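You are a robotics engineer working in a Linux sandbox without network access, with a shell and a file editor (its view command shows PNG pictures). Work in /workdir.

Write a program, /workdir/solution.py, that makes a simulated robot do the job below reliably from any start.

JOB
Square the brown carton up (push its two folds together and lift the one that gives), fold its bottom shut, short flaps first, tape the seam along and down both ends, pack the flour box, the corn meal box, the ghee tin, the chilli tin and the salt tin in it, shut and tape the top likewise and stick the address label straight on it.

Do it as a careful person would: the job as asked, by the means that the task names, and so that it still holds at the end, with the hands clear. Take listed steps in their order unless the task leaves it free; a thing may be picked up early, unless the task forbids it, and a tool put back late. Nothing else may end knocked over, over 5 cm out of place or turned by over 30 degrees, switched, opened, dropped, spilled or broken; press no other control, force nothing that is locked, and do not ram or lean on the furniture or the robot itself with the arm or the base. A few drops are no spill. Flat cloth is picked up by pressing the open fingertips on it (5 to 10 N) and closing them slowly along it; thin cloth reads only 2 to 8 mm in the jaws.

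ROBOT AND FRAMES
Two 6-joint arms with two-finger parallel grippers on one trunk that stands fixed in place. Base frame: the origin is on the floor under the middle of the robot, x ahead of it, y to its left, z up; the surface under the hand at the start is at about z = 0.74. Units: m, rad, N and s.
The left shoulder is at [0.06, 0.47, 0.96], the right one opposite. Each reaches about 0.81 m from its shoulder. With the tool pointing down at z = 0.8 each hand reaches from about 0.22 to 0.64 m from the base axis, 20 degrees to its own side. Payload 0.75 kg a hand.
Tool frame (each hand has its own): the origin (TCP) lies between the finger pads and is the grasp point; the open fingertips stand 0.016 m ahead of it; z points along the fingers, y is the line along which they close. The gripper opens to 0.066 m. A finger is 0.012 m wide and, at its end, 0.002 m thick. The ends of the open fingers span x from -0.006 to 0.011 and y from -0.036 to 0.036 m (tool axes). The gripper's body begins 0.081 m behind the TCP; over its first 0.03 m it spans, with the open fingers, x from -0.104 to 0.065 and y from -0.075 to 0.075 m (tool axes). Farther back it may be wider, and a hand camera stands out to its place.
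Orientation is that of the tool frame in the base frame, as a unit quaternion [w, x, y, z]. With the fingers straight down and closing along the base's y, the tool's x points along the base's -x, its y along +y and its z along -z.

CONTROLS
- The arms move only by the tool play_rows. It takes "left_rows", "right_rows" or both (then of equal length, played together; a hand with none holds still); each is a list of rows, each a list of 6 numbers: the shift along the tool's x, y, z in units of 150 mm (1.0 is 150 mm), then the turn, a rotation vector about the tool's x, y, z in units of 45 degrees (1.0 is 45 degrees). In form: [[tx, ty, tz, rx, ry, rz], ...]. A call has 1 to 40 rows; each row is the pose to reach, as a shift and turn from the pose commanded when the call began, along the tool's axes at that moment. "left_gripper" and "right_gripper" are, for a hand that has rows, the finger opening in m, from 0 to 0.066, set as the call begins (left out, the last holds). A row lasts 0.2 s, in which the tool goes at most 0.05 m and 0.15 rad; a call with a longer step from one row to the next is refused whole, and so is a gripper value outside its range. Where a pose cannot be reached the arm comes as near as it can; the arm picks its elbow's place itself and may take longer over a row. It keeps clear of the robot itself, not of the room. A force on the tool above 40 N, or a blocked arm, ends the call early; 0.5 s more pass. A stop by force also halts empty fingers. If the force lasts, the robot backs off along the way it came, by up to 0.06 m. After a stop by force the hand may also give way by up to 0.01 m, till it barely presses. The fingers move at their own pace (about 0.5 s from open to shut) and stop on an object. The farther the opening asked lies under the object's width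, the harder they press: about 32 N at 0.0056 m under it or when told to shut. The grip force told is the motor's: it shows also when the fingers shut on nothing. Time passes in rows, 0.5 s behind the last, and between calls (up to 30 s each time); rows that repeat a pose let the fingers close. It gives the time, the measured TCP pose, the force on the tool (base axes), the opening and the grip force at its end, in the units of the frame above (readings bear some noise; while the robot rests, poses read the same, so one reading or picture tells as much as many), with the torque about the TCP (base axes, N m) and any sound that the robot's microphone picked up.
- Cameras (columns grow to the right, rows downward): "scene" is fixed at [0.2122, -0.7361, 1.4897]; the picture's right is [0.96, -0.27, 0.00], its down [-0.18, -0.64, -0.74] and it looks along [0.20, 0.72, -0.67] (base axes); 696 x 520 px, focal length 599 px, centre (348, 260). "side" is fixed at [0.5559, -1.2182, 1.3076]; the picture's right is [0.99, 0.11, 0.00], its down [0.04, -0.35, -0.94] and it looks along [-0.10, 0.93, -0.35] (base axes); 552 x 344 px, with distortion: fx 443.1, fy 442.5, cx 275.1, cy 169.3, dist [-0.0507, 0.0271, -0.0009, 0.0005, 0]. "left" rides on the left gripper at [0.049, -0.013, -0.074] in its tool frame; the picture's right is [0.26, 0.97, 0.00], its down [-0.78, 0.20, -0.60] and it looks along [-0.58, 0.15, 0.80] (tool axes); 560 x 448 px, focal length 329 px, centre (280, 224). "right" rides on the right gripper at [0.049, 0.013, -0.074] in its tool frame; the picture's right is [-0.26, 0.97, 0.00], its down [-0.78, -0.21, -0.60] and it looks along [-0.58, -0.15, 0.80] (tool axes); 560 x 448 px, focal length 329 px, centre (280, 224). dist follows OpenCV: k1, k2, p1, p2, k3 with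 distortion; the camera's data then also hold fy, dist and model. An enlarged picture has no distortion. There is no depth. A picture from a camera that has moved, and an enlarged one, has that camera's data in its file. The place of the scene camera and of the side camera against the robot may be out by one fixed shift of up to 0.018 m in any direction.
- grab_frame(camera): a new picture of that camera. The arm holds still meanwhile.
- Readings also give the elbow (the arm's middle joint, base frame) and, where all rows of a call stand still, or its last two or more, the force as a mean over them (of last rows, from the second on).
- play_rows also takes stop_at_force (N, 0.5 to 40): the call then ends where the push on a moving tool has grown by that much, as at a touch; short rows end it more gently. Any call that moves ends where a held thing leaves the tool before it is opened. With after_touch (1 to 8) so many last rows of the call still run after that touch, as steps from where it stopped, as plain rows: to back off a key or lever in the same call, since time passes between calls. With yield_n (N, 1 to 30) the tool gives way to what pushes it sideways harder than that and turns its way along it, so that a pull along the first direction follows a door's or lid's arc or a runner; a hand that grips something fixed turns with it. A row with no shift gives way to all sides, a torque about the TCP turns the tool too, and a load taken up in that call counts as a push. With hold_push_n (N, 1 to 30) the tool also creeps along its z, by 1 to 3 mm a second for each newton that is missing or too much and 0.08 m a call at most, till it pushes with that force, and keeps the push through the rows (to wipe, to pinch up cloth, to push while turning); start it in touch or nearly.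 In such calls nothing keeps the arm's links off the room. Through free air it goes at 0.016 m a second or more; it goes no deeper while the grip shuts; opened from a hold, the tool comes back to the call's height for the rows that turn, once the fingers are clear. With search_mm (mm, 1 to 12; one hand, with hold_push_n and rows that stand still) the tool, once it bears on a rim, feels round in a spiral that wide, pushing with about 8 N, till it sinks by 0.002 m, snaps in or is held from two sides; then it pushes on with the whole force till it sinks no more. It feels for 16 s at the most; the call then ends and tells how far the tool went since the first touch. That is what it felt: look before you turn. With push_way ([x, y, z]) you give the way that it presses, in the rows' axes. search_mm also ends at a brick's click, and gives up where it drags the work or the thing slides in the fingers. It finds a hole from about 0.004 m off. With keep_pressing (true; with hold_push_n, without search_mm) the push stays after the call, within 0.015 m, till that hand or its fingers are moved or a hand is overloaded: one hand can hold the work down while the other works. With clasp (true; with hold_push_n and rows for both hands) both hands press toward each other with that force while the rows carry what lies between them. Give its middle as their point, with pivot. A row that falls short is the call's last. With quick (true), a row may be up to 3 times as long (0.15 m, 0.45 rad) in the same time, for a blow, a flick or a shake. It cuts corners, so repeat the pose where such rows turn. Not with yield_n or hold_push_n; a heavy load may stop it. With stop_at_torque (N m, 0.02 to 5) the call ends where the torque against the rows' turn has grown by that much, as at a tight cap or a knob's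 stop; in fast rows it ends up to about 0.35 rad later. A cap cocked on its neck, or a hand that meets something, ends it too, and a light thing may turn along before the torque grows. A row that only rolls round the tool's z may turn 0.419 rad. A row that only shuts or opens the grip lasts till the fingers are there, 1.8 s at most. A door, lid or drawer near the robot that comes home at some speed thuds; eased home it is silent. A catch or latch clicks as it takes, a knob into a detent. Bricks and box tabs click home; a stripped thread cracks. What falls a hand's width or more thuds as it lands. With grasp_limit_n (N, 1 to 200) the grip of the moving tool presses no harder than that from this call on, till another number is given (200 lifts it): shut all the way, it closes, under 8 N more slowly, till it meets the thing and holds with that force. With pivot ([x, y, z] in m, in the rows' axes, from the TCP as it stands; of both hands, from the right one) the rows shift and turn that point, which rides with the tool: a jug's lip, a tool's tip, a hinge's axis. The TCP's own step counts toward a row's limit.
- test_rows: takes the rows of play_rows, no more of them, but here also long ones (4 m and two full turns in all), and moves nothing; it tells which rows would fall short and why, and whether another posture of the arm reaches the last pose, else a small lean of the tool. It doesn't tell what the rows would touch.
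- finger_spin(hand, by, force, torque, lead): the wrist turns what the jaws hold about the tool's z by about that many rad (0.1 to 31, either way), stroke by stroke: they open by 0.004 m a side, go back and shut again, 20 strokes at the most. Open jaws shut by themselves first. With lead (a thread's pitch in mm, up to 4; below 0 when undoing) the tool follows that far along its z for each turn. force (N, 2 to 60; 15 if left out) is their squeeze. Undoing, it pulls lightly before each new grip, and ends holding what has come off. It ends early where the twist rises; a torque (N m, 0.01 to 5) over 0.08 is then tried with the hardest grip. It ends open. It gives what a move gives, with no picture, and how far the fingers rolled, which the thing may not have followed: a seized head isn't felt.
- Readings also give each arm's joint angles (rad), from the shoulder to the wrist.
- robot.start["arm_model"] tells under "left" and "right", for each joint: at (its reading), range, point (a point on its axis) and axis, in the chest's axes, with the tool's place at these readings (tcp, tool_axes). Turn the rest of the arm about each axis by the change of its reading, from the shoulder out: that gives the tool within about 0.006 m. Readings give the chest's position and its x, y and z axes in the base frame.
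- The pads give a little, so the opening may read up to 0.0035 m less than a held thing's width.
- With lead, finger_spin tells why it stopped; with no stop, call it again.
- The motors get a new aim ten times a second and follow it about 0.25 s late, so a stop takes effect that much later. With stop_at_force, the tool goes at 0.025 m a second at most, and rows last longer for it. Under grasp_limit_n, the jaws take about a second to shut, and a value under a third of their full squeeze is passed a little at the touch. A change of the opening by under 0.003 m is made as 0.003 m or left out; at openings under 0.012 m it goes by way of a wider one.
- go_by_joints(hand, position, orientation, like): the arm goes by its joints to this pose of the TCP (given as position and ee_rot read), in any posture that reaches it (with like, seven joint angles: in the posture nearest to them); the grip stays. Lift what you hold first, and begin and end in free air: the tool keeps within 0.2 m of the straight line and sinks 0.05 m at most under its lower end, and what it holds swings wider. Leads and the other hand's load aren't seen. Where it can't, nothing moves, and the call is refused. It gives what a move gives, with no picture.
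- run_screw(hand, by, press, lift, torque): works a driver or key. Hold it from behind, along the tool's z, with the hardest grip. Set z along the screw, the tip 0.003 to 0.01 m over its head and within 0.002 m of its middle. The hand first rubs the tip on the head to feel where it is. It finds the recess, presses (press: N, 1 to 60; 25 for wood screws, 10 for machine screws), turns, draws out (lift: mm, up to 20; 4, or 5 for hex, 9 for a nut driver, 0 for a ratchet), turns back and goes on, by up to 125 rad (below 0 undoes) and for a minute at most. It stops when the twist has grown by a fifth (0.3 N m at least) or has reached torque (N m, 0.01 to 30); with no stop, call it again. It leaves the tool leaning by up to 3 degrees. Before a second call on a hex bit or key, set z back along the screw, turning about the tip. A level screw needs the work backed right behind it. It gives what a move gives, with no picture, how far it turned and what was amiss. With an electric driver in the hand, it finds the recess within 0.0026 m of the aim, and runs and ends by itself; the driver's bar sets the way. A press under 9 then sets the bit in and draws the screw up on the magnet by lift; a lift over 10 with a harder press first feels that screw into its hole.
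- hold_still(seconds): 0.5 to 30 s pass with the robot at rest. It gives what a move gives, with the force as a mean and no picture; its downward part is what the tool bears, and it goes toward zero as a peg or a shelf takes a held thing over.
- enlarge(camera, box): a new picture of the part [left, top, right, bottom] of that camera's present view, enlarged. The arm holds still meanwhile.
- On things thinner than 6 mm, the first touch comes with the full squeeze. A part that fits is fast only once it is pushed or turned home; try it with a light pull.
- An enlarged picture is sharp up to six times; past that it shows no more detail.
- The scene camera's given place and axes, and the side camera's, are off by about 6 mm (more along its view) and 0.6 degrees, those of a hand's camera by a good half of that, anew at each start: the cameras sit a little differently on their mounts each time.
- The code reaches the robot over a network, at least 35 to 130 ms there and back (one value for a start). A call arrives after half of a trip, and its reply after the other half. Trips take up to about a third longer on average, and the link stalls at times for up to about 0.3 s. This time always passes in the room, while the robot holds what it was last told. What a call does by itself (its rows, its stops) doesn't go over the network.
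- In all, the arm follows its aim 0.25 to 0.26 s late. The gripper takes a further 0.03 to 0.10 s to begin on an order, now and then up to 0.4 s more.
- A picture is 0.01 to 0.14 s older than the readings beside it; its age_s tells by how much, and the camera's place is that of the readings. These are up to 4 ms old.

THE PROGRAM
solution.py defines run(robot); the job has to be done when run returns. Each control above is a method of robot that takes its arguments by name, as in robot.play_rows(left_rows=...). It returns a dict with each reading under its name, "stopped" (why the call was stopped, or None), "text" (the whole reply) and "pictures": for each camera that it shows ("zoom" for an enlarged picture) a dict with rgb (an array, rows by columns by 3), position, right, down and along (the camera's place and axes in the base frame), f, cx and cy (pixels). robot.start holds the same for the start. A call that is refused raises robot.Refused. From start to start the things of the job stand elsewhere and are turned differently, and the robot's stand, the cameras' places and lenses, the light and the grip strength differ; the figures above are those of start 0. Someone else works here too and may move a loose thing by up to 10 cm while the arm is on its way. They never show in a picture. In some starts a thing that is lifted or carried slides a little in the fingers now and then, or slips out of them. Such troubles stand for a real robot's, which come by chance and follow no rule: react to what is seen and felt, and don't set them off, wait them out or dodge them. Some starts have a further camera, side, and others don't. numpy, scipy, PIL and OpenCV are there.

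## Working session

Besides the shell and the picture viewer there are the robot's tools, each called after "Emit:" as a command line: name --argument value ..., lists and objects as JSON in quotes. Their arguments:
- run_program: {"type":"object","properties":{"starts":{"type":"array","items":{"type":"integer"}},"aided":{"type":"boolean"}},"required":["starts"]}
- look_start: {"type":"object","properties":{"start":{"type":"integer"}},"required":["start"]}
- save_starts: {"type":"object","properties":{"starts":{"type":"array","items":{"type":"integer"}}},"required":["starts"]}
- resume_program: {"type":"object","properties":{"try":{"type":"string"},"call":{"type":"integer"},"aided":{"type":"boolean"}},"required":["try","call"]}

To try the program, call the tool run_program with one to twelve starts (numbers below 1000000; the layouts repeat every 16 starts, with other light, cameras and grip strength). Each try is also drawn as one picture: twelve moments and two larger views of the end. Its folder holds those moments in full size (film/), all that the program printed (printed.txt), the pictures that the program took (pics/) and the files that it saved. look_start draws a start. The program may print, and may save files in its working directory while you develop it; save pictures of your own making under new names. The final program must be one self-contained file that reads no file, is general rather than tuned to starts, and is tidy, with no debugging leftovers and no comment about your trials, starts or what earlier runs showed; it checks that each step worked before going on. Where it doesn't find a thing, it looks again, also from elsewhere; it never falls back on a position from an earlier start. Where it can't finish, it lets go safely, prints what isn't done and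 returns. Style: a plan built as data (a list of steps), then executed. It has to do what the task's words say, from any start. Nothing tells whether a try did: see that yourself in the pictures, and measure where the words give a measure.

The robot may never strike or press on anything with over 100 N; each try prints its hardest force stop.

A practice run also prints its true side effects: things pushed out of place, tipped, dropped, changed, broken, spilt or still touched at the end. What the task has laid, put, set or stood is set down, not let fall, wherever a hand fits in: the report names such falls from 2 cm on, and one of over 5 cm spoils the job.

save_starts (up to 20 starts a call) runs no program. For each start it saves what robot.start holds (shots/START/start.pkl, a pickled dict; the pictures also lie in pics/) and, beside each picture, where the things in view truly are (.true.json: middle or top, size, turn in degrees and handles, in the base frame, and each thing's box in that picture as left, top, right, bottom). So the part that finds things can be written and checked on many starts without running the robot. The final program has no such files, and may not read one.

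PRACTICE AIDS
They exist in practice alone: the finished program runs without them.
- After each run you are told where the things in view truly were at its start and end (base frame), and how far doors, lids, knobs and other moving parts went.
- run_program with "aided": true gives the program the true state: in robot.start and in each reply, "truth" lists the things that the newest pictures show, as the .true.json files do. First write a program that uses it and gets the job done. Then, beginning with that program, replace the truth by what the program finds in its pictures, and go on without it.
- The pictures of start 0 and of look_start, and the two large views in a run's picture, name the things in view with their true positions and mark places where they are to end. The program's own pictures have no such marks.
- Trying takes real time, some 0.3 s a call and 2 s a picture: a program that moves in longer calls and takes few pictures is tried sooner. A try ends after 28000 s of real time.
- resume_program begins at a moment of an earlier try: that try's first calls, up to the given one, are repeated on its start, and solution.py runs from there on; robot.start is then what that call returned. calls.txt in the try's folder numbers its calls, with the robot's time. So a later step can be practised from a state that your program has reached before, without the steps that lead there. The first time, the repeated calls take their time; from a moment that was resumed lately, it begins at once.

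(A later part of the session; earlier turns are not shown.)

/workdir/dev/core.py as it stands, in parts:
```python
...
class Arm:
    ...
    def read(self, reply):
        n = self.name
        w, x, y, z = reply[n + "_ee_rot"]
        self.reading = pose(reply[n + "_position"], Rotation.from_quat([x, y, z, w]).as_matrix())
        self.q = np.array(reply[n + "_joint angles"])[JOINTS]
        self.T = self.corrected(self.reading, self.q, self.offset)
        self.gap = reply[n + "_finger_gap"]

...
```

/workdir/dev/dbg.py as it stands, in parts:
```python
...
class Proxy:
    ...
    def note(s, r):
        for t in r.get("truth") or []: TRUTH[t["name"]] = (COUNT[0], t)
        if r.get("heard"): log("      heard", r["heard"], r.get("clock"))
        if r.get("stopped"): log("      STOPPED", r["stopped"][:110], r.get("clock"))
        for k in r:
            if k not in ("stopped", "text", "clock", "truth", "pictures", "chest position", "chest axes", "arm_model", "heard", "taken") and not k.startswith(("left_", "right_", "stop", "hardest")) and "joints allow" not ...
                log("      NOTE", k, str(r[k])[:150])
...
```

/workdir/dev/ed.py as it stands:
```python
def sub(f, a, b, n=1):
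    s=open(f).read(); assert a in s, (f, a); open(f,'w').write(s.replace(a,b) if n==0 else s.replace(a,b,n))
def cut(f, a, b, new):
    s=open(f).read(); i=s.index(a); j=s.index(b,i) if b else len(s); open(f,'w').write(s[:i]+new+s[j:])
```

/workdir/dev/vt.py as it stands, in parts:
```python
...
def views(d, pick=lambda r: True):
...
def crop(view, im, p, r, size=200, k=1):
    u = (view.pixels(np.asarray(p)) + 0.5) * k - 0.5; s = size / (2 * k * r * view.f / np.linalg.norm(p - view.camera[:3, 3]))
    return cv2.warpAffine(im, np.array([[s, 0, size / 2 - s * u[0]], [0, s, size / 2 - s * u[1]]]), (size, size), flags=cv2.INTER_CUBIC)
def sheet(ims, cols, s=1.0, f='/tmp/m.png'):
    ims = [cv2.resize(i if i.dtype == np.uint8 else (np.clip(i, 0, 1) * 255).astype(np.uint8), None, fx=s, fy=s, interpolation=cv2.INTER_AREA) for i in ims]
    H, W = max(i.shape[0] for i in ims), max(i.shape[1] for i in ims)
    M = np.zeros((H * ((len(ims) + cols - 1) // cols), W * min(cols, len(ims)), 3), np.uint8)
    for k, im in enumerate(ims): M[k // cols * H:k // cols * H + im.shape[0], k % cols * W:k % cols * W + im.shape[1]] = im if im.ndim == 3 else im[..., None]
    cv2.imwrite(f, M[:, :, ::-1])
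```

```bash
cd /workdir/dev; ./lg 108 170 | grep -v hardest | sed 's/  */ /g'
```

```text
/workdir/runs/108_start0
resumed at step 14 1082.7 1082.8
== 14 tape the top (call 523, 1083 s, view 0)
 clasp L[2,3,-2] g=65.9 R[0,1,2] g=65.9 Bb=90 Bt=47 C[347,-12,792] y142 t90 Fb=90 Ft=48 Lb=90 Lt=89 Rt=89
 over L[-1,0,-3] g=65.9 R[-1,-2,2] g=65.9 Bb=90 Bt=47 C[343,-25,792] y150 t90 Fb=90 Ft=48 Lt=89 Rb=90 Rt=89
 down L[-1,0,-2] g=65.9 R[-1,-2,2] g=65.9 Bb=90 Bt=47 C[343,-25,792] y150 t90 Fb=90 Ft=48 Lt=89 Rb=90 Rt=89
 measure [384,38] [149.5 46.5 46.4 89.9 89.9 -2.1] 0.92 320 views 2
 box off by [6,-2] 0.5
 Bt=47 C[342,-27,792] y149 t90 Ft=48 L=88 Lt=89 Rt=89
 watch [383,38] 149.9 0.81 146
 spot tape gun [460,-230] off [4,-2] 0.5
 track tape gun [2,2] -0.3 0 0.96 139 view 6
 shut R[-4,0,-1] g=22.0
 gun in hand: handle off [-9,4,-1] roller off [-10,3,-1] turn [-0.3 0.3 -0.5] gap 22
 grip force 31.4
 gun in hand: handle off [-6,6,-5] roller off [-7,5,-11] turn [-0.3 1.9 -0.3] gap 22
 watch [382,39] 150.0 0.82 139
 pressed L[-2,-5,2] g=35.2 Bt=90 C[342,-27,792] y149 t90 Ft=90 Lt=90 Rb=90 Rt=90
 box off by [5,-2] 0.5
 Bt=90 C[342,-27,792] y149 t90 Ft=90 Lt=90 Rb=90 Rt=90
 [-150,50] [-148,36,48] 22 true [-146,22,53] axis [-0.03 0.97 -0.23] phi 8 box [6,1] -0.5 F 5
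 [-137,22] [-135,5,20] 22 true [-133,-8,25] axis [-0.02 0.97 -0.23] phi 4 box [6,1] -0.5 F 14
 line up: seam 4 roller -7 miss -12 0.55 view 8
 [-137,22] [-136,4,22] 22 true [-133,2,25] axis [ 0. 0.98 -0.17] phi 4 box [5,1] -0.2 F 17
 line up: seam 4 roller 3 miss -1 0.55 view 9
 [-137,-66] [-138,5,-66] 22 true [-136,5,-63] axis [-0.02 0.99 -0.16] phi -4 box [5,1] -0.2 F 1
 heard rip 1168.1
 [-122,-66] [-106,3,-69] 23 true [-123,0,-72] axis [-0.02 0.99 -0.16] phi 1 box [5,1] -0.2 F 23
 [-122,-61] [-104,1,-66] 23 true [-121,0,-69] axis [-0.02 0.99 -0.16] phi 1 box [5,1] -0.2 F 16
 heard rip 1169.7
 [-122,-56] [-104,0,-59] 23 true [-124,-2,-62] axis [-0.01 0.99 -0.16] phi 2 box [5,1] -0.2 F 15
 [-122,-51] [-104,-1,-53] 23 true [-121,-2,-56] axis [-0.02 0.99 -0.16] phi 2 box [5,1] -0.2 F 19
 [-122,-46] [-104,1,-50] 23 true [-122,-1,-53] axis [-0.01 0.99 -0.16] phi 3 box [5,1] -0.2 F 17
 heard snap, rip 1172.1
 [-122,-41] [-104,1,-45] 23 true [-123,-1,-48] axis [-0.02 0.99 -0.16] phi 4 box [5,1] -0.2 F 19
 [-122,-36] [-104,1,-41] 23 true [-122,2,-43] axis [-0.03 0.99 -0.15] phi 5 box [5,1] -0.2 F 19
 heard rip 1173.8
 [-122,-31] [-104,-1,-33] 23 true [-122,-1,-34] axis [-0.02 0.99 -0.16] phi 6 box [5,1] -0.2 F 22
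 [-122,-26] [-104,1,-30] 23 true [-121,0,-31] axis [-0. 0.99 -0.16] phi 6 box [5,1] -0.2 F 16
 [-122,-21] [-104,2,-26] 23 true [-122,2,-28] axis [-0.04 0.99 -0.15] phi 7 box [5,1] -0.2 F 14
 [-122,-16] [-104,1,-21] 23 true [-123,0,-22] axis [-0.02 0.99 -0.16] phi 8 box [5,1] -0.2 F 15
 heard rip 1177.1
 [-122,-11] [-104,0,-14] 23 true [-122,-1,-15] axis [-0.01 0.99 -0.16] phi 9 box [5,1] -0.2 F 14
 [-122,-6] [-104,1,-12] 23 true [-123,0,-12] axis [ 0.01 0.99 -0.16] phi 9 box [5,1] -0.2 F 16
 [-122,-1] [-103,1,-6] 23 true [-122,1,-6] axis [ 0. 0.99 -0.16] phi 9 box [5,1] -0.2 F 13
 [-124,-1] [-124,3,-4] 22 true [-123,3,-4] axis [ 0.03 0.99 -0.15] phi 5 box [5,1] -0.2 F 9
 [-86,32] [-85,-3,27] 22 true [-85,-2,27] axis [ 0.02 0.99 -0.16] phi 12 box [5,1] -0.2 F 20
 line up: seam 4 roller -3 miss 0 0.46 view 10
 [-86,26] [-84,-2,23] 22 true [-84,-1,23] axis [ 0.02 0.99 -0.15] phi 12 box [5,1] -0.2 F 11
 heard rip 1185.6
 [-86,16] [-86,-2,14] 22 true [-84,2,14] axis [-0.01 0.99 -0.14] phi 12 box [5,1] -0.2 F 8
 heard rip 1187.4
 [-60,16] [-66,-1,15] 22 true [-64,3,14] axis [ 0.01 0.99 -0.14] phi 12 box [5,1] -0.2 F 14
 beside L[-1,-3,-2] g=50.3 Bb=90 Bt=90 Ft=90 L=88 Lt=90 Rb=90 Rt=90
 box off by [5,-3] 0.2
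 Bb=90 Bt=90 Ft=90 L=88 Lt=90 Rb=90 Rt=90
 heard rip, rip 1200.0
 [-4,16] [-8,-1,15] 22 true [-6,5,14] axis [-0.01 0.99 -0.14] phi 12 box [6,0] -0.2 F 8
 heard rip, rip 1203.0
 [52,16] [47,-3,16] 22 true [48,4,14] axis [ 0.01 0.99 -0.14] phi 12 box [6,0] -0.2 F 11
 heard rip 1206.0
 [108,16] [114,2,5] 22 true [116,10,3] axis [ 0. 0.99 -0.13] phi 11 box [6,0] -0.2 F 11
 [116,24] [117,-2,21] 22 true [120,5,19] axis [ 0. 0.99 -0.14] phi 11 box [6,0] -0.2 F 11
 [136,-16] [136,-9,-16] 22 true [137,-3,-17] axis [-0.17 0.98 -0.09] phi 56 box [5,2] -0.2 F 1
 heard rip 1213.1
 [124,-16] [106,-7,-12] 23 true [120,7,-28] axis [-0.07 0.99 -0.1 ] phi 52 box [5,2] -0.2 F 26
 heard rip, snap, rip 1215.7
 [124,-46] [103,-8,-39] 23 true [119,8,-57] axis [-0.04 0.99 -0.12] phi 51 box [5,2] -0.2 F 5
 heard snap 1221.1
 away R[2,-1,-1] g=22.2 Bb=90 Bt=90 Ft=90 L=88 Lb=90 Lt=90 Rt=90
 gun in hand: handle off [-3,-8,-2] roller off [-6,-17,-10] turn [ 2.5 2.1 -3.1] gap 22
 gun down R[0,-2,-3] g=21.9
 gun in hand: handle off [-4,4,-3] roller off [-4,4,-4] turn [-0.1 0.3 -0.1] gap 22
 spot tape gun [465,-232] off [5,-6] -0.2
 measure [382,39] [150.4 82.4 82. 90. 90. -1.5] 0.86 317 views 11
 box off by [4,-2] 1.4
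 Bt=90 C[342,-27,792] y149 t90 Ft=90 L=88 Lt=90 Rt=90
 taped? True [1. 1.] 1.0 [82. 82. 90. 90.]
== 15 stick the label on (call 610, 1250 s, view 13)
 clasp L[3,2,3] g=65.9 R[-1,1,1] g=65.7 Bb=90 Bt=90 C[341,-28,792] y150 t90 Fb=90 Ft=90 Lt=90 Rb=90 Rt=90
 over L[-1,1,-1] g=65.9 R[-1,-1,1] g=65.7 Bb=90 Bt=90 C[343,-38,792] y159 t90 Fb=90 Ft=90 Lb=90 Lt=90 Rt=90
 down L[0,1,-1] g=65.9 R[-1,-1,1] g=65.7 Bb=90 Bt=90 C[343,-38,792] y159 t90 Fb=90 Ft=90 Lb=90 Lt=90 Rt=90
 measure [372,33] [159.9 81.9 81.8 89.9 89.9 -1.9] 0.86 324 views 13
 box off by [5,-2] 0.9
 Bt=90 C[343,-39,792] y159 t90 Ft=90 Lt=90 Rb=90 Rt=90
 spot label [531,-425] off [3,-5] -0.3
 label shut [-303,371,81] 21.1 tilt 0 [0.815, 0.828] in hand [-4,-27,49] lag [-3,-1,-4] gap 0.0029
 label up [-307,371,216] 21.1 tilt 23 [0.937, 0.975] in hand [-4,8,56] lag [1,0,5] gap 0.0
 label over [-8,31,164] 0.1 tilt 51 [0.861, 0.948] in hand [0,12,55] lag [3,-2,5] gap 0.0
 label laid [5,34,116] -0.9 tilt 2 [0.844, 0.868] in hand [2,-21,47] lag [-4,2,-11] gap 0.0006
 label off [8,34,105] -0.9 tilt 0 [0.844, 0.845] in hand [3,5,139] lag [-1,1,-5] gap 0.0116
 label pressed -0.043 [8,34,105] -0.9 tilt 0 [0.844, 0.845] in hand [1,50,18] lag [2,1,-2] gap 0.0199
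 label pressed -0.014 [8,34,105] -0.9 tilt 0 [0.844, 0.845] in hand [2,19,18] lag [4,-1,-2] gap 0.0198
 label pressed 0.014 [8,34,105] -0.9 tilt 0 [0.844, 0.845] in hand [1,-9,18] lag [4,1,-2] gap 0.0198
 label pressed 0.043 [8,34,105] -0.9 tilt 0 [0.844, 0.845] in hand [1,-39,19] lag [5,2,-3] gap 0.0198
 measure [374,32] [160. 83.6 83.4 90. 89.9 -1.9] 0.85 313 views 16
 box off by [7,-3] -0.0
 Bt=90 C[343,-39,792] y160 t90 Ft=90 Lt=90 Rb=90 Rt=90
 label end [10,34,105] -1.0 tilt 0 [0.844, 0.845] in hand [-114,-36,271] lag [0,-1,0] gap 0.0659
 labelled? [3,34,0] -0.6 1.0 114
== 16 park (call 664, 1358 s, view 18)
```

View /workdir/runs/108_start0/film.png

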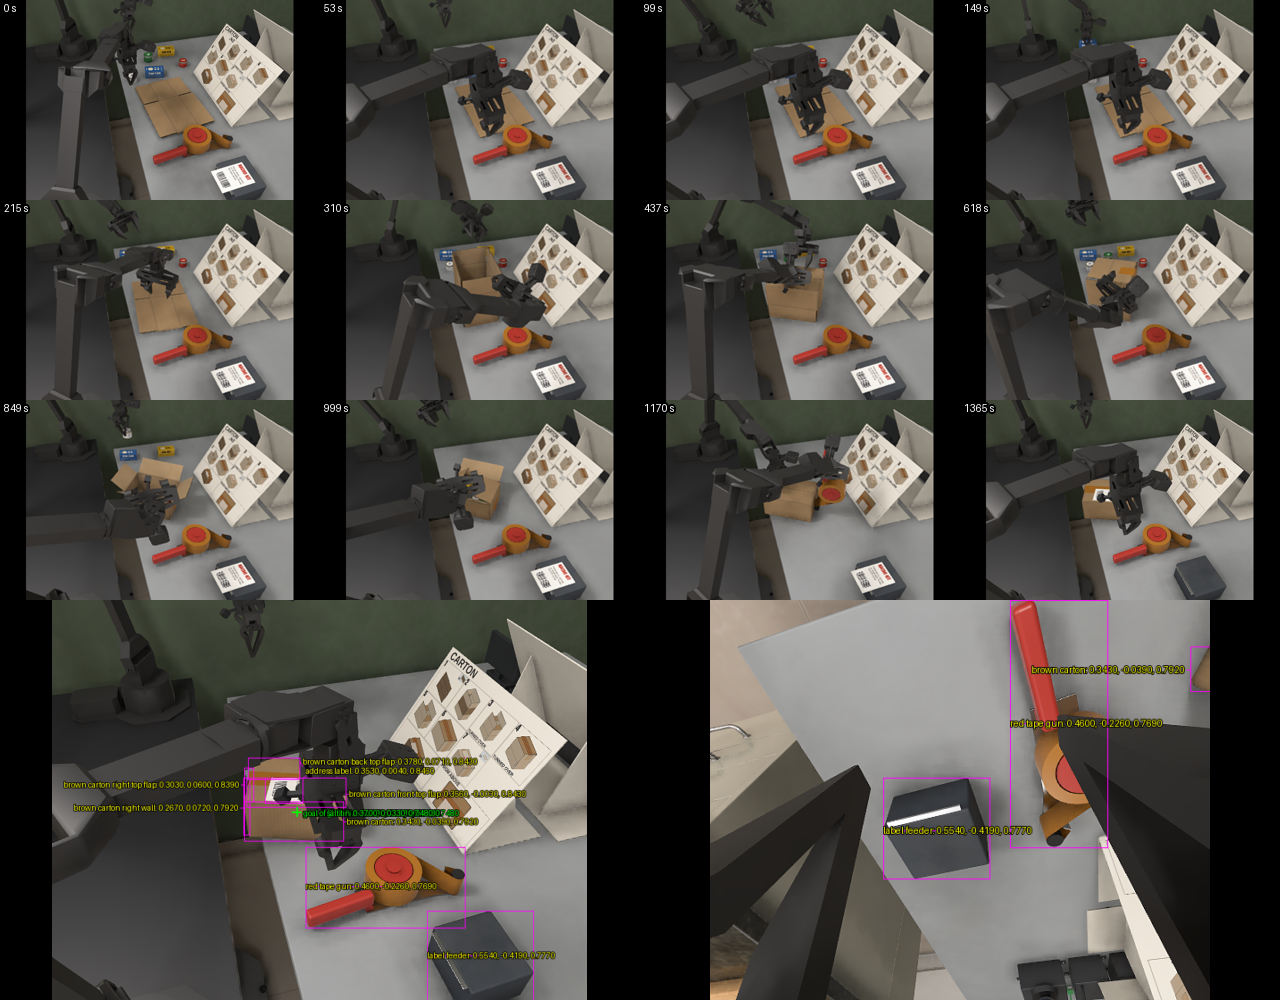

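```bash
cd /workdir/dev; python3 - <<'E'
exec(open('vt.py').read())
vs=views('108_start0', lambda r: r['n'] in (11,12,16,17))
sheet([crop(v,v.rgb,np.array([0.375,0.035,0.81]),0.16,520) for v in vs],2)
E
ls ../runs/108_start0/ ../runs/108_start0/pics | head -20; ls /workdir/*.png /workdir/dev/*.png /workdir/dev/x 2>/dev/null | head -40
```

```text
../runs/108_start0/:
calls.txt
film
film.png
log.txt
pics
printed.txt
solution.py
states.pkl
views.pkl

../runs/108_start0/pics:
576_right.json
576_right.png
577_left.json
577_left.png
578_right.json
578_right.png
590_left.json
590_left.png
/workdir/dev/x:
1.py
2.py
3.py
4.py
lib.py
```

View /tmp/m.png

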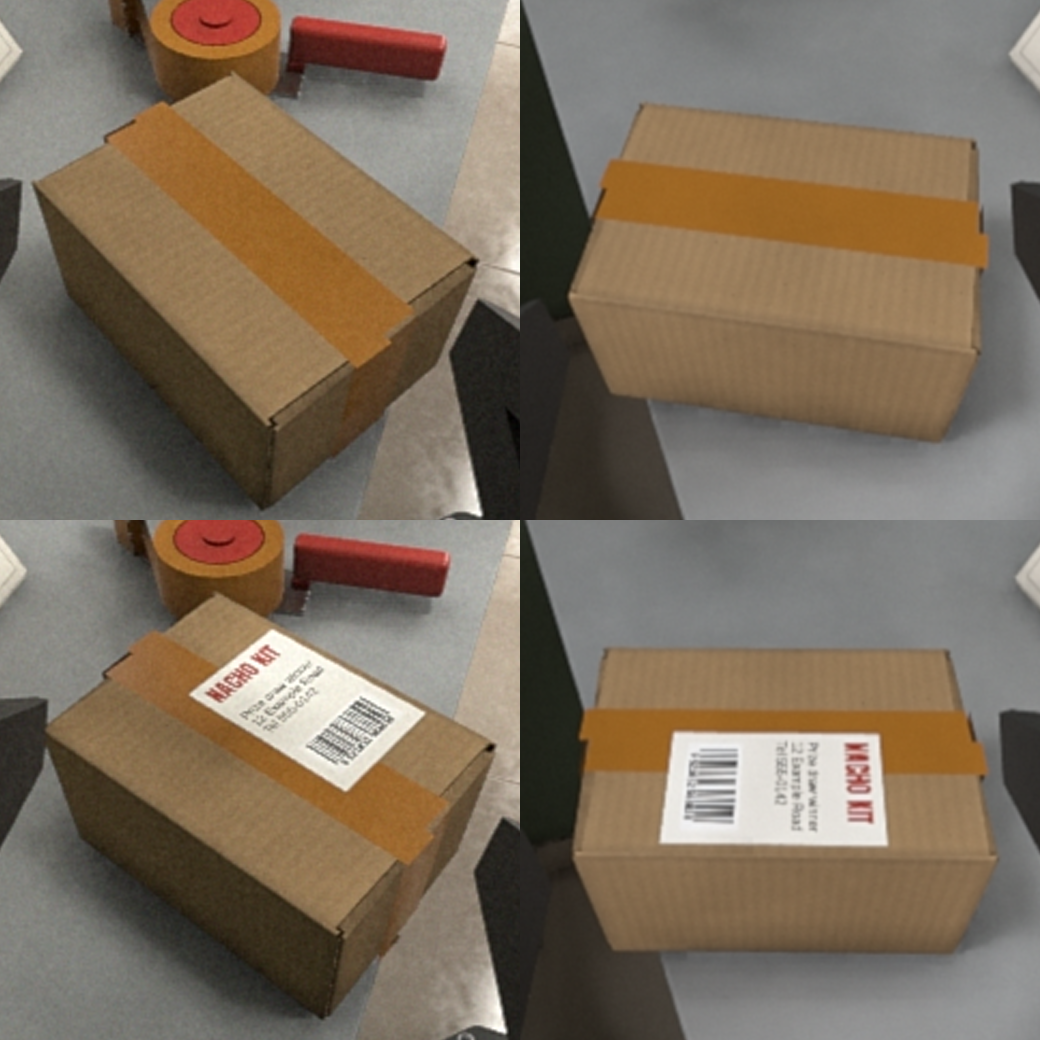

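```bash
cd /workdir/dev; python3 - <<'E'
exec(open('ed.py').read())
sub('dbg.py','and "joints allow" not in k and "times" not in k','and "joints allow" not in k and "times" not in k and "hardest" not in k')
E
./b
```

```text
(no output)
```

Emit:
run_program --starts '[17,18,19,21,22,23,24,25,26,27,28,30]' --aided true

```text
start 17: the program ran to its end; ended at 1461 s after 743 calls; force stops 0; side effects: none; picture: runs/109_start17/film.png
truly, at the start (base frame, m): flour box middle [0.62, 0.308, 0.761], turned -93.0 degrees; brown carton inside top [0.332, 0.086, 0.818], turned -91.0 degrees; corn meal box middle [0.731, 0.37, 0.761], turned 6.0 degrees; ghee tin middle [0.624, 0.458, 0.761], turned 84.0 degrees; chilli tin middle [0.559, 0.208, 0.758], turned 151.0 degrees; salt tin middle [0.461, 0.404, 0.758], turned -81.0 degrees; address label middle [0.534, -0.435, 0.815], turned -112.0 degrees; brown carton back wall middle [0.375, -0.065, 0.751], turned to 178.0 degrees (shut 90.0, open 0.0); brown carton back bottom flap middle [0.286, -0.064, 0.751], turned to 0.0 degrees (shut 90.0, open 0.0); brown carton right wall middle [0.374, -0.095, 0.744], turned to 2.0 degrees (shut 90.0, open 0.0); brown carton right bottom flap middle [0.289, -0.094, 0.744], turned to -0.0 degrees (shut 90.0, open 0.0); brown carton back top flap middle [0.463, -0.066, 0.751], turned to 0.0 degrees (shut 90.0, open 0.0); brown carton right top flap middle [0.459, -0.096, 0.744], turned to -0.0 degrees (shut 90.0, open 0.0); brown carton front bottom flap middle [0.287, 0.086, 0.742], turned to 0.0 degrees (shut 90.0, open 0.0); brown carton left wall middle [0.377, 0.115, 0.748], turned to 2.0 degrees (shut 90.0, open 0.0); brown carton left bottom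 flap middle [0.292, 0.116, 0.748], turned to 0.0 degrees (shut 90.0, open 0.0)
truly, at the end (base frame, m): brown carton middle [0.345, -0.042, 0.792], turned 159.0 degrees; flour box middle [0.325, 0.054, 0.768], turned -20.0 degrees; brown carton inside top [0.372, 0.03, 0.748], turned 159.0 degrees; ghee tin middle [0.416, -0.027, 0.768], turned 12.0 degrees; chilli tin middle [0.443, 0.035, 0.765], turned -162.0 degrees; salt tin middle [0.388, 0.026, 0.764], turned -93.0 degrees; address label middle [0.357, 0.004, 0.845], turned -111.0 degrees; brown carton back top flap middle [0.381, 0.068, 0.843], turned to 90.3 degrees (shut 90.0, open 0.0); red tape gun middle [0.487, -0.255, 0.769], turned 3.0 degrees; brown carton back wall middle [0.394, 0.104, 0.792], turned to 92.1 degrees (shut 90.0, open 0.0); brown carton right top flap middle [0.306, 0.057, 0.839], turned to 90.0 degrees (shut 90.0, open 0.0); brown carton right wall middle [0.27, 0.069, 0.792], turned to 87.9 degrees (shut 90.0, open 0.0); label feeder middle [0.558, -0.445, 0.777], turned -112.0 degrees; brown carton front top flap middle [0.359, -0.006, 0.843], turned to 90.3 degrees (shut 90.0, open 0.0); brown carton left top flap middle [0.434, 0.006, 0.839], turned to 90.0 degrees (shut 90.0, open 0.0); brown carton back bottom flap middle [0.381, 0.068, 0.742], turned to 90.0 degrees (shut 90.0, open 0.0)
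truly, parts that move: brown carton back wall turns from 90 (shut) to 0 (open) degrees: 178 at the start, 45 to 178 on the way, 92.1 at the end; brown carton back bottom flap turns from 90 (shut) to 0 (open) degrees: 0 at the start, -2 to 90.4 on the way, 90 at the end; brown carton right wall turns from 90 (shut) to 0 (open) degrees: 2 at the start, 2 to 135 on the way, 87.9 at the end; brown carton right bottom flap turns from 90 (shut) to 0 (open) degrees: -0 at the start, -0 to 146.2 on the way, 89.7 at the end; brown carton back top flap turns from 90 (shut) to 0 (open) degrees: 0 at the start, -104.2 to 90.3 on the way, 90.3 at the end; brown carton right top flap turns from 90 (shut) to 0 (open) degrees: -0 at the start, -103.7 to 95.2 on the way, 90 at the end; brown carton front bottom flap turns from 90 (shut) to 0 (open) degrees: 0 at the start, 0 to 90.4 on the way, 90 at the end; brown carton left wall turns from 90 (shut) to 0 (open) degrees: 2 at the start, 2 to 135 on the way, 87.9 at the end

start 18: the program ran to its end; ended at 820 s after 399 calls; force stops 0; side effects: none; picture: runs/109_start18/film.png
truly, at the start (base frame, m): brown carton middle [0.37, 0.205, 0.742], turned -90.0 degrees; flour box middle [0.495, 0.374, 0.761], turned 74.0 degrees; brown carton inside top [0.325, 0.205, 0.818], turned -90.0 degrees; corn meal box middle [0.442, 0.542, 0.761], turned -91.0 degrees; ghee tin middle [0.342, 0.431, 0.761], turned 68.0 degrees; chilli tin middle [0.23, 0.383, 0.758], turned -97.0 degrees; salt tin middle [0.267, 0.513, 0.758], turned -13.0 degrees; address label middle [0.475, -0.31, 0.815], turned -90.0 degrees; brown carton back bottom flap middle [0.281, 0.055, 0.751], turned to 0.0 degrees (shut 90.0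, open 0.0); brown carton right bottom flap middle [0.285, 0.025, 0.744], turned to -0.0 degrees (shut 90.0, open 0.0); brown carton back wall middle [0.37, 0.055, 0.751], turned to 178.0 degrees (shut 90.0, open 0.0); brown carton right wall middle [0.37, 0.025, 0.744], turned to 2.0 degrees (shut 90.0, open 0.0); brown carton back top flap middle [0.459, 0.055, 0.751], turned to 0.0 degrees (shut 90.0, open 0.0); red tape gun middle [0.384, -0.151, 0.769], turned 10.0 degrees; brown carton front bottom flap middle [0.281, 0.205, 0.742], turned to 0.0 degrees (shut 90.0, open 0.0); brown carton left bottom flap middle [0.285, 0.235, 0.748], turned to 0.0 degrees (shut 90.0, open 0.0)
truly, at the end (base frame, m): brown carton middle [0.299, -0.01, 0.866], turned -15.0 degrees; flour box middle [0.495, 0.374, 0.761], turned 74.0 degrees; brown carton inside top [0.32, 0.064, 0.911], turned -15.0 degrees; corn meal box middle [0.442, 0.542, 0.761], turned -91.0 degrees; ghee tin middle [0.342, 0.431, 0.761], turned 68.0 degrees; chilli tin middle [0.23, 0.383, 0.758], turned -97.0 degrees; salt tin middle [0.267, 0.513, 0.758], turned -13.0 degrees; address label middle [0.475, -0.31, 0.815], turned -90.0 degrees; brown carton back bottom flap middle [0.334, 0.1, 0.917], turned to 90.4 degrees (shut 90.0, open 0.0); brown carton left bottom flap middle [0.255, 0.081, 0.912], turned to 91.3 degrees (shut 90.0, open 0.0); brown carton front bottom flap middle [0.309, 0.027, 0.917], turned to 90.3 degrees (shut 90.0, open 0.0); brown carton back wall middle [0.344, 0.137, 0.866], turned to 91.9 degrees (shut 90.0, open 0.0); brown carton left wall middle [0.219, 0.092, 0.866], turned to 88.1 degrees (shut 90.0, open 0.0); brown carton right bottom flap middle [0.388, 0.047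, 0.911], turned to 92.6 degrees (shut 90.0, open 0.0); brown carton right wall middle [0.425, 0.036, 0.866], turned to 88.1 degrees (shut 90.0, open 0.0); brown carton back top flap middle [0.344, 0.137, 0.778], turned to 0.4 degrees (shut 90.0, open 0.0)
truly, parts that move: brown carton back bottom flap turns from 90 (shut) to 0 (open) degrees: 0 at the start, -2.1 to 90.5 on the way, 90.4 at the end; brown carton right bottom flap turns from 90 (shut) to 0 (open) degrees: -0 at the start, -0 to 148.8 on the way, 92.6 at the end; brown carton back wall turns from 90 (shut) to 0 (open) degrees: 178 at the start, 45 to 178 on the way, 91.9 at the end; brown carton right wall turns from 90 (shut) to 0 (open) degrees: 2 at the start, 2 to 135 on the way, 88.1 at the end; brown carton back top flap turns from 90 (shut) to 0 (open) degrees: 0 at the start, 0 to 1 on the way, 0.4 at the end; brown carton front bottom flap turns from 90 (shut) to 0 (open) degrees: 0 at the start, 0 to 90.4 on the way, 90.3 at the end; brown carton left bottom flap turns from 90 (shut) to 0 (open) degrees: 0 at the start, 0 to 146.8 on the way, 91.3 at the end; brown carton left wall turns from 90 (shut) to 0 (open) degrees: 2 at the start, 2 to 96.4 on the way, 88.1 at the end
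EXC ['carry_out'] it did not come out right

start 19: the program ran to its end; ended at 1774 s after 790 calls; force stops 0; side effects: none; picture: runs/109_start19/film.png
truly, at the start (base frame, m): brown carton middle [0.369, 0.206, 0.742], turned -80.0 degrees; flour box middle [0.594, 0.34, 0.761], turned 102.0 degrees; brown carton inside top [0.325, 0.199, 0.818], turned -80.0 degrees; corn meal box middle [0.336, 0.544, 0.761], turned 82.0 degrees; ghee tin middle [0.608, 0.475, 0.761], turned -56.0 degrees; chilli tin middle [0.525, 0.426, 0.758], turned 84.0 degrees; salt tin middle [0.286, 0.375, 0.758], turned -155.0 degrees; address label middle [0.431, -0.408, 0.815], turned -61.0 degrees; brown carton back bottom flap middle [0.307, 0.044, 0.751], turned to 0.0 degrees (shut 90.0, open 0.0); brown carton right bottom flap middle [0.316, 0.015, 0.744], turned to -0.0 degrees (shut 90.0, open 0.0); brown carton back wall middle [0.394, 0.059, 0.751], turned to 178.0 degrees (shut 90.0, open 0.0); brown carton front bottom flap middle [0.282, 0.192, 0.742], turned to 0.0 degrees (shut 90.0, open 0.0); brown carton left bottom flap middle [0.28, 0.222, 0.748], turned to 0.0 degrees (shut 90.0, open 0.0); brown carton back top flap middle [0.482, 0.073, 0.751], turned to 0.0 degrees (shut 90.0, open 0.0); brown carton right top flap middle [0.483, 0.043, 0.744], turned to -0.0 degrees (shut 90.0, open 0.0); brown carton left wall middle [0.364, 0.236, 0.748], turned to 2.0 degrees (shut 90.0, open 0.0)
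truly, at the end (base frame, m): brown carton middle [0.316, -0.045, 0.792], turned 155.0 degrees; flour box middle [0.301, 0.052, 0.81], turned 155.0 degrees; brown carton inside top [0.349, 0.025, 0.748], turned 155.0 degrees; corn meal box middle [0.303, 0.052, 0.768], turned 155.0 degrees; ghee tin middle [0.382, -0.037, 0.768], turned -128.0 degrees; chilli tin middle [0.416, 0.029, 0.765], turned 105.0 degrees; salt tin middle [0.362, 0.02, 0.764], turned -158.0 degrees; address label middle [0.331, -0.002, 0.845], turned -116.0 degrees; label feeder middle [0.454, -0.396, 0.777], turned -61.0 degrees; red tape gun middle [0.429, -0.195, 0.769], turned 1.0 degrees; brown carton back top flap middle [0.36, 0.062, 0.843], turned to 90.3 degrees (shut 90.0, open 0.0); brown carton back wall middle [0.377, 0.097, 0.792], turned to 92.6 degrees (shut 90.0, open 0.0); brown carton right top flap middle [0.285, 0.057, 0.839], turned to 90.0 degrees (shut 90.0, open 0.0); brown carton right wall middle [0.25, 0.072, 0.792], turned to 87.4 degrees (shut 90.0, open 0.0); brown carton front top flap middle [0.333, -0.01, 0.843], turned to 90.3 degrees (shut 90.0, open 0.0); brown carton left top flap middle [0.408, -0.005, 0.839], turned to 90.0 degrees (shut 90.0, open 0.0)
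truly, parts that move: brown carton back bottom flap turns from 90 (shut) to 0 (open) degrees: 0 at the start, -2.3 to 90.3 on the way, 90 at the end; brown carton right bottom flap turns from 90 (shut) to 0 (open) degrees: -0 at the start, -0 to 147.4 on the way, 89.7 at the end; brown carton back wall turns from 90 (shut) to 0 (open) degrees: 178 at the start, 45 to 178 on the way, 92.6 at the end; brown carton front bottom flap turns from 90 (shut) to 0 (open) degrees: 0 at the start, 0 to 90.3 on the way, 90 at the end; brown carton left bottom flap turns from 90 (shut) to 0 (open) degrees: 0 at the start, 0 to 145.3 on the way, 89.7 at the end; brown carton back top flap turns from 90 (shut) to 0 (open) degrees: 0 at the start, -105.1 to 90.3 on the way, 90.3 at the end; brown carton right top flap turns from 90 (shut) to 0 (open) degrees: -0 at the start, -103.1 to 95.4 on the way, 90 at the end; brown carton left wall turns from 90 (shut) to 0 (open) degrees: 2 at the start, 2 to 98 on the way, 87.4 at the end

start 21: the program ran to its end; ended at 794 s after 373 calls; force stops 0; side effects: none; picture: runs/109_start21/film.png
truly, at the start (base frame, m): brown carton middle [0.47, 0.105, 0.742], turned -90.0 degrees; flour box middle [0.597, 0.292, 0.761], turned 114.0 degrees; brown carton inside top [0.425, 0.105, 0.818], turned -90.0 degrees; corn meal box middle [0.585, 0.402, 0.761], turned -109.0 degrees; ghee tin middle [0.396, 0.262, 0.761], turned -10.0 degrees; chilli tin middle [0.403, 0.452, 0.758], turned -39.0 degrees; salt tin middle [0.329, 0.366, 0.758], turned 108.0 degrees; address label middle [0.575, -0.41, 0.815], turned -90.0 degrees; brown carton back bottom flap middle [0.381, -0.045, 0.751], turned to 0.0 degrees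 (shut 90.0, open 0.0); brown carton right bottom flap middle [0.385, -0.075, 0.744], turned to -0.0 degrees (shut 90.0, open 0.0); brown carton front bottom flap middle [0.381, 0.105, 0.742], turned to 0.0 degrees (shut 90.0, open 0.0); brown carton left bottom flap middle [0.385, 0.135, 0.748], turned to 0.0 degrees (shut 90.0, open 0.0); brown carton back wall middle [0.47, -0.045, 0.751], turned to 178.0 degrees (shut 90.0, open 0.0); brown carton right wall middle [0.47, -0.075, 0.744], turned to 2.0 degrees (shut 90.0, open 0.0); brown carton left wall middle [0.47, 0.135, 0.748], turned to 2.0 degrees (shut 90.0, open 0.0); brown carton back top flap middle [0.559, -0.045, 0.751], turned to 0.0 degrees (shut 90.0, open 0.0)
truly, at the end (base frame, m): brown carton middle [0.373, -0.043, 0.866], turned -26.0 degrees; flour box middle [0.597, 0.292, 0.761], turned 114.0 degrees; brown carton inside top [0.407, 0.026, 0.911], turned -26.0 degrees; corn meal box middle [0.585, 0.402, 0.761], turned -109.0 degrees; ghee tin middle [0.463, 0.325, 0.761], turned -8.0 degrees; chilli tin middle [0.403, 0.452, 0.758], turned -39.0 degrees; salt tin middle [0.329, 0.366, 0.758], turned 108.0 degrees; address label middle [0.575, -0.41, 0.815], turned -90.0 degrees; brown carton left bottom flap middle [0.346, 0.055, 0.911], turned to 93.7 degrees (shut 90.0, open 0.0); brown carton front bottom flap middle [0.39, -0.009, 0.917], turned to 90.5 degrees (shut 90.0, open 0.0); brown carton back bottom flap middle [0.426, 0.06, 0.917], turned to 90.6 degrees (shut 90.0, open 0.0); brown carton left wall middle [0.312, 0.073, 0.866], turned to 89.0 degrees (shut 90.0, open 0.0); brown carton back wall middle [0.443, 0.094, 0.866], turned to 91.0 degrees (shut 90.0, open 0.0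); brown carton right bottom flap middle [0.47, -0.005, 0.909], turned to 95.6 degrees (shut 90.0, open 0.0); brown carton right wall middle [0.504, -0.022, 0.866], turned to 89.0 degrees (shut 90.0, open 0.0); brown carton front top flap middle [0.373, -0.043, 0.778], turned to -0.2 degrees (shut 90.0, open 0.0)
truly, parts that move: brown carton back bottom flap turns from 90 (shut) to 0 (open) degrees: 0 at the start, -2 to 90.6 on the way, 90.6 at the end; brown carton right bottom flap turns from 90 (shut) to 0 (open) degrees: -0 at the start, -0 to 149.7 on the way, 95.6 at the end; brown carton front bottom flap turns from 90 (shut) to 0 (open) degrees: 0 at the start, 0 to 90.6 on the way, 90.5 at the end; brown carton left bottom flap turns from 90 (shut) to 0 (open) degrees: 0 at the start, 0 to 146.5 on the way, 93.7 at the end; brown carton back wall turns from 90 (shut) to 0 (open) degrees: 178 at the start, 45 to 178 on the way, 91 at the end; brown carton right wall turns from 90 (shut) to 0 (open) degrees: 2 at the start, 2 to 135 on the way, 89 at the end; brown carton left wall turns from 90 (shut) to 0 (open) degrees: 2 at the start, 2 to 98.6 on the way, 89 at the end; brown carton back top flap turns from 90 (shut) to 0 (open) degrees: 0 at the start, 0 to 2.4 on the way, 1.7 at the end
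EXC ['carry_out'] it did not come out right

start 22: the program ran to its end; ended at 1436 s after 722 calls; force stops 0; side effects: none; picture: runs/109_start22/film.png
truly, at the start (base frame, m): brown carton middle [0.46, 0.141, 0.742], turned -104.0 degrees; flour box middle [0.626, 0.404, 0.761], turned -100.0 degrees; brown carton inside top [0.417, 0.152, 0.818], turned -104.0 degrees; corn meal box middle [0.265, 0.304, 0.761], turned -10.0 degrees; ghee tin middle [0.525, 0.344, 0.761], turned 0.0 degrees; chilli tin middle [0.314, 0.462, 0.758], turned 159.0 degrees; salt tin middle [0.403, 0.332, 0.758], turned 148.0 degrees; address label middle [0.644, -0.371, 0.815], turned -96.0 degrees; brown carton left bottom flap middle [0.385, 0.191, 0.748], turned to 0.0 degrees (shut 90.0, open 0.0); brown carton front bottom flap middle [0.374, 0.163, 0.742], turned to 0.0 degrees (shut 90.0, open 0.0); brown carton left wall middle [0.468, 0.171, 0.748], turned to 2.0 degrees (shut 90.0, open 0.0); brown carton back bottom flap middle [0.338, 0.017, 0.751], turned to 0.0 degrees (shut 90.0, open 0.0); brown carton right bottom flap middle [0.335, -0.013, 0.744], turned to -0.0 degrees (shut 90.0, open 0.0); brown carton back wall middle [0.424, -0.004, 0.751], turned to 178.0 degrees (shut 90.0, open 0.0); brown carton right wall middle [0.417, -0.034, 0.744], turned to 2.0 degrees (shut 90.0, open 0.0); brown carton left top flap middle [0.55, 0.15, 0.748], turned to 0.0 degrees (shut 90.0, open 0.0)
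truly, at the end (base frame, m): brown carton middle [0.336, -0.039, 0.792], turned 160.0 degrees; flour box middle [0.315, 0.055, 0.81], turned -20.0 degrees; brown carton inside top [0.362, 0.033, 0.748], turned 160.0 degrees; corn meal box middle [0.315, 0.051, 0.768], turned -20.0 degrees; ghee tin middle [0.395, -0.019, 0.768], turned -50.0 degrees; chilli tin middle [0.429, 0.04, 0.765], turned -179.0 degrees; salt tin middle [0.379, 0.03, 0.764], turned 144.0 degrees; address label middle [0.35, 0.001, 0.845], turned -111.0 degrees; red tape gun middle [0.421, -0.207, 0.769], turned 21.0 degrees; brown carton back top flap middle [0.373, 0.07, 0.843], turned to 90.3 degrees (shut 90.0, open 0.0); brown carton back wall middle [0.386, 0.106, 0.792], turned to 91.2 degrees (shut 90.0, open 0.0); brown carton right top flap middle [0.297, 0.058, 0.839], turned to 90.0 degrees (shut 90.0, open 0.0); brown carton right wall middle [0.261, 0.071, 0.792], turned to 88.8 degrees (shut 90.0, open 0.0); brown carton front top flap middle [0.349, -0.003, 0.843], turned to 90.3 degrees (shut 90.0, open 0.0); brown carton left top flap middle [0.425, 0.009, 0.839], turned to 90.0 degrees (shut 90.0, open 0.0); brown carton back bottom flap middle [0.373, 0.07, 0.742], turned to 90.0 degrees (shut 90.0, open 0.0)
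truly, parts that move: brown carton left bottom flap turns from 90 (shut) to 0 (open) degrees: 0 at the start, 0 to 149.4 on the way, 89.7 at the end; brown carton front bottom flap turns from 90 (shut) to 0 (open) degrees: 0 at the start, 0 to 90.4 on the way, 90 at the end; brown carton left wall turns from 90 (shut) to 0 (open) degrees: 2 at the start, 2 to 97.8 on the way, 88.8 at the end; brown carton back bottom flap turns from 90 (shut) to 0 (open) degrees: 0 at the start, -2 to 90.5 on the way, 90 at the end; brown carton right bottom flap turns from 90 (shut) to 0 (open) degrees: -0 at the start, -0 to 145.2 on the way, 89.7 at the end; brown carton back wall turns from 90 (shut) to 0 (open) degrees: 178 at the start, 45 to 178 on the way, 91.2 at the end; brown carton right wall turns from 90 (shut) to 0 (open) degrees: 2 at the start, 2 to 135 on the way, 88.8 at the end; brown carton left top flap turns from 90 (shut) to 0 (open) degrees: 0 at the start, -104.8 to 128.3 on the way, 90 at the end

start 23: the program ran to its end; ended at 279 s after 132 calls; force stops 0; side effects: kit carton front bottom is still touched; picture: runs/109_start23/film.png
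truly, at the start (base frame, m): brown carton middle [0.419, 0.132, 0.742], turned -109.0 degrees; flour box middle [0.393, 0.371, 0.761], turned 1.0 degrees; brown carton inside top [0.377, 0.146, 0.818], turned -109.0 degrees; corn meal box middle [0.541, 0.351, 0.761], turned -175.0 degrees; ghee tin middle [0.291, 0.328, 0.761], turned 85.0 degrees; chilli tin middle [0.242, 0.409, 0.758], turned -69.0 degrees; salt tin middle [0.341, 0.53, 0.758], turned 84.0 degrees; address label middle [0.422, -0.469, 0.815], turned -67.0 degrees; brown carton back bottom flap middle [0.286, 0.019, 0.751], turned to 0.0 degrees (shut 90.0, open 0.0); brown carton back wall middle [0.37, -0.01, 0.751], turned to 178.0 degrees (shut 90.0, open 0.0); brown carton front bottom flap middle [0.335, 0.161, 0.742], turned to 0.0 degrees (shut 90.0, open 0.0); brown carton back top flap middle [0.454, -0.039, 0.751], turned to 0.0 degrees (shut 90.0, open 0.0); brown carton left bottom flap middle [0.349, 0.188, 0.748], turned to 0.0 degrees (shut 90.0, open 0.0); brown carton left wall middle [0.429, 0.16, 0.748], turned to 2.0 degrees (shut 90.0, open 0.0); brown carton front top flap middle [0.503, 0.103, 0.742], turned to 0.0 degrees (shut 90.0, open 0.0); brown carton left top flap middle [0.509, 0.132, 0.748], turned to 0.0 degrees (shut 90.0, open 0.0)
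truly, at the end (base frame, m): brown carton middle [0.302, 0.022, 0.791], turned -116.0 degrees; flour box middle [0.393, 0.371, 0.761], turned 1.0 degrees; brown carton inside top [0.294, 0.026, 0.879], turned -116.0 degrees; corn meal box middle [0.541, 0.351, 0.761], turned -175.0 degrees; ghee tin middle [0.291, 0.328, 0.761], turned 85.0 degrees; chilli tin middle [0.242, 0.409, 0.758], turned -69.0 degrees; salt tin middle [0.341, 0.53, 0.758], turned 84.0 degrees; address label middle [0.422, -0.469, 0.815], turned -67.0 degrees; brown carton left bottom flap middle [0.29, 0.108, 0.889], turned to 0.0 degrees (shut 90.0, open 0.0); brown carton back wall middle [0.324, -0.064, 0.915], turned to 117.1 degrees (shut 90.0, open 0.0); brown carton back bottom flap middle [0.251, -0.029, 0.952], turned to 0.0 degrees (shut 90.0, open 0.0); brown carton back top flap middle [0.396, -0.099, 0.877], turned to 1.6 degrees (shut 90.0, open 0.0); brown carton right wall middle [0.266, -0.117, 0.852], turned to 62.9 degrees (shut 90.0, open 0.0); brown carton right bottom flap middle [0.196, -0.083, 0.888], turned to 0.0 degrees (shut 90.0, open 0.0); brown carton left wall middle [0.359, 0.075, 0.854], turned to 62.9 degrees (shut 90.0, open 0.0); brown carton right top flap middle [0.336, -0.15, 0.817], turned to 0.0 degrees (shut 90.0, open 0.0)
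truly, parts that move: brown carton back bottom flap turns from 90 (shut) to 0 (open) degrees: 0 at the start, 0 to 0 on the way, 0 at the end; brown carton back wall turns from 90 (shut) to 0 (open) degrees: 178 at the start, 45 to 178 on the way, 117.1 at the end; brown carton front bottom flap turns from 90 (shut) to 0 (open) degrees: 0 at the start, 0 to 0 on the way, 0 at the end; brown carton back top flap turns from 90 (shut) to 0 (open) degrees: 0 at the start, 0 to 8.3 on the way, 1.6 at the end; brown carton left bottom flap turns from 90 (shut) to 0 (open) degrees: 0 at the start, 0 to 0 on the way, 0 at the end; brown carton left wall turns from 90 (shut) to 0 (open) degrees: 2 at the start, 2 to 135 on the way, 62.9 at the end; brown carton front top flap turns from 90 (shut) to 0 (open) degrees: 0 at the start, 0 to 4.5 on the way, 3.4 at the end; brown carton left top flap turns from 90 (shut) to 0 (open) degrees: 0 at the start, -0.3 to 0 on the way, -0.3 at the end
EXC ['carry_out', 'stand_up', 'measure_box', 'measure'] the carton could not be measured

start 24: the program ran to its end; ended at 1344 s after 673 calls; force stops 0; side effects: none; picture: runs/109_start24/film.png
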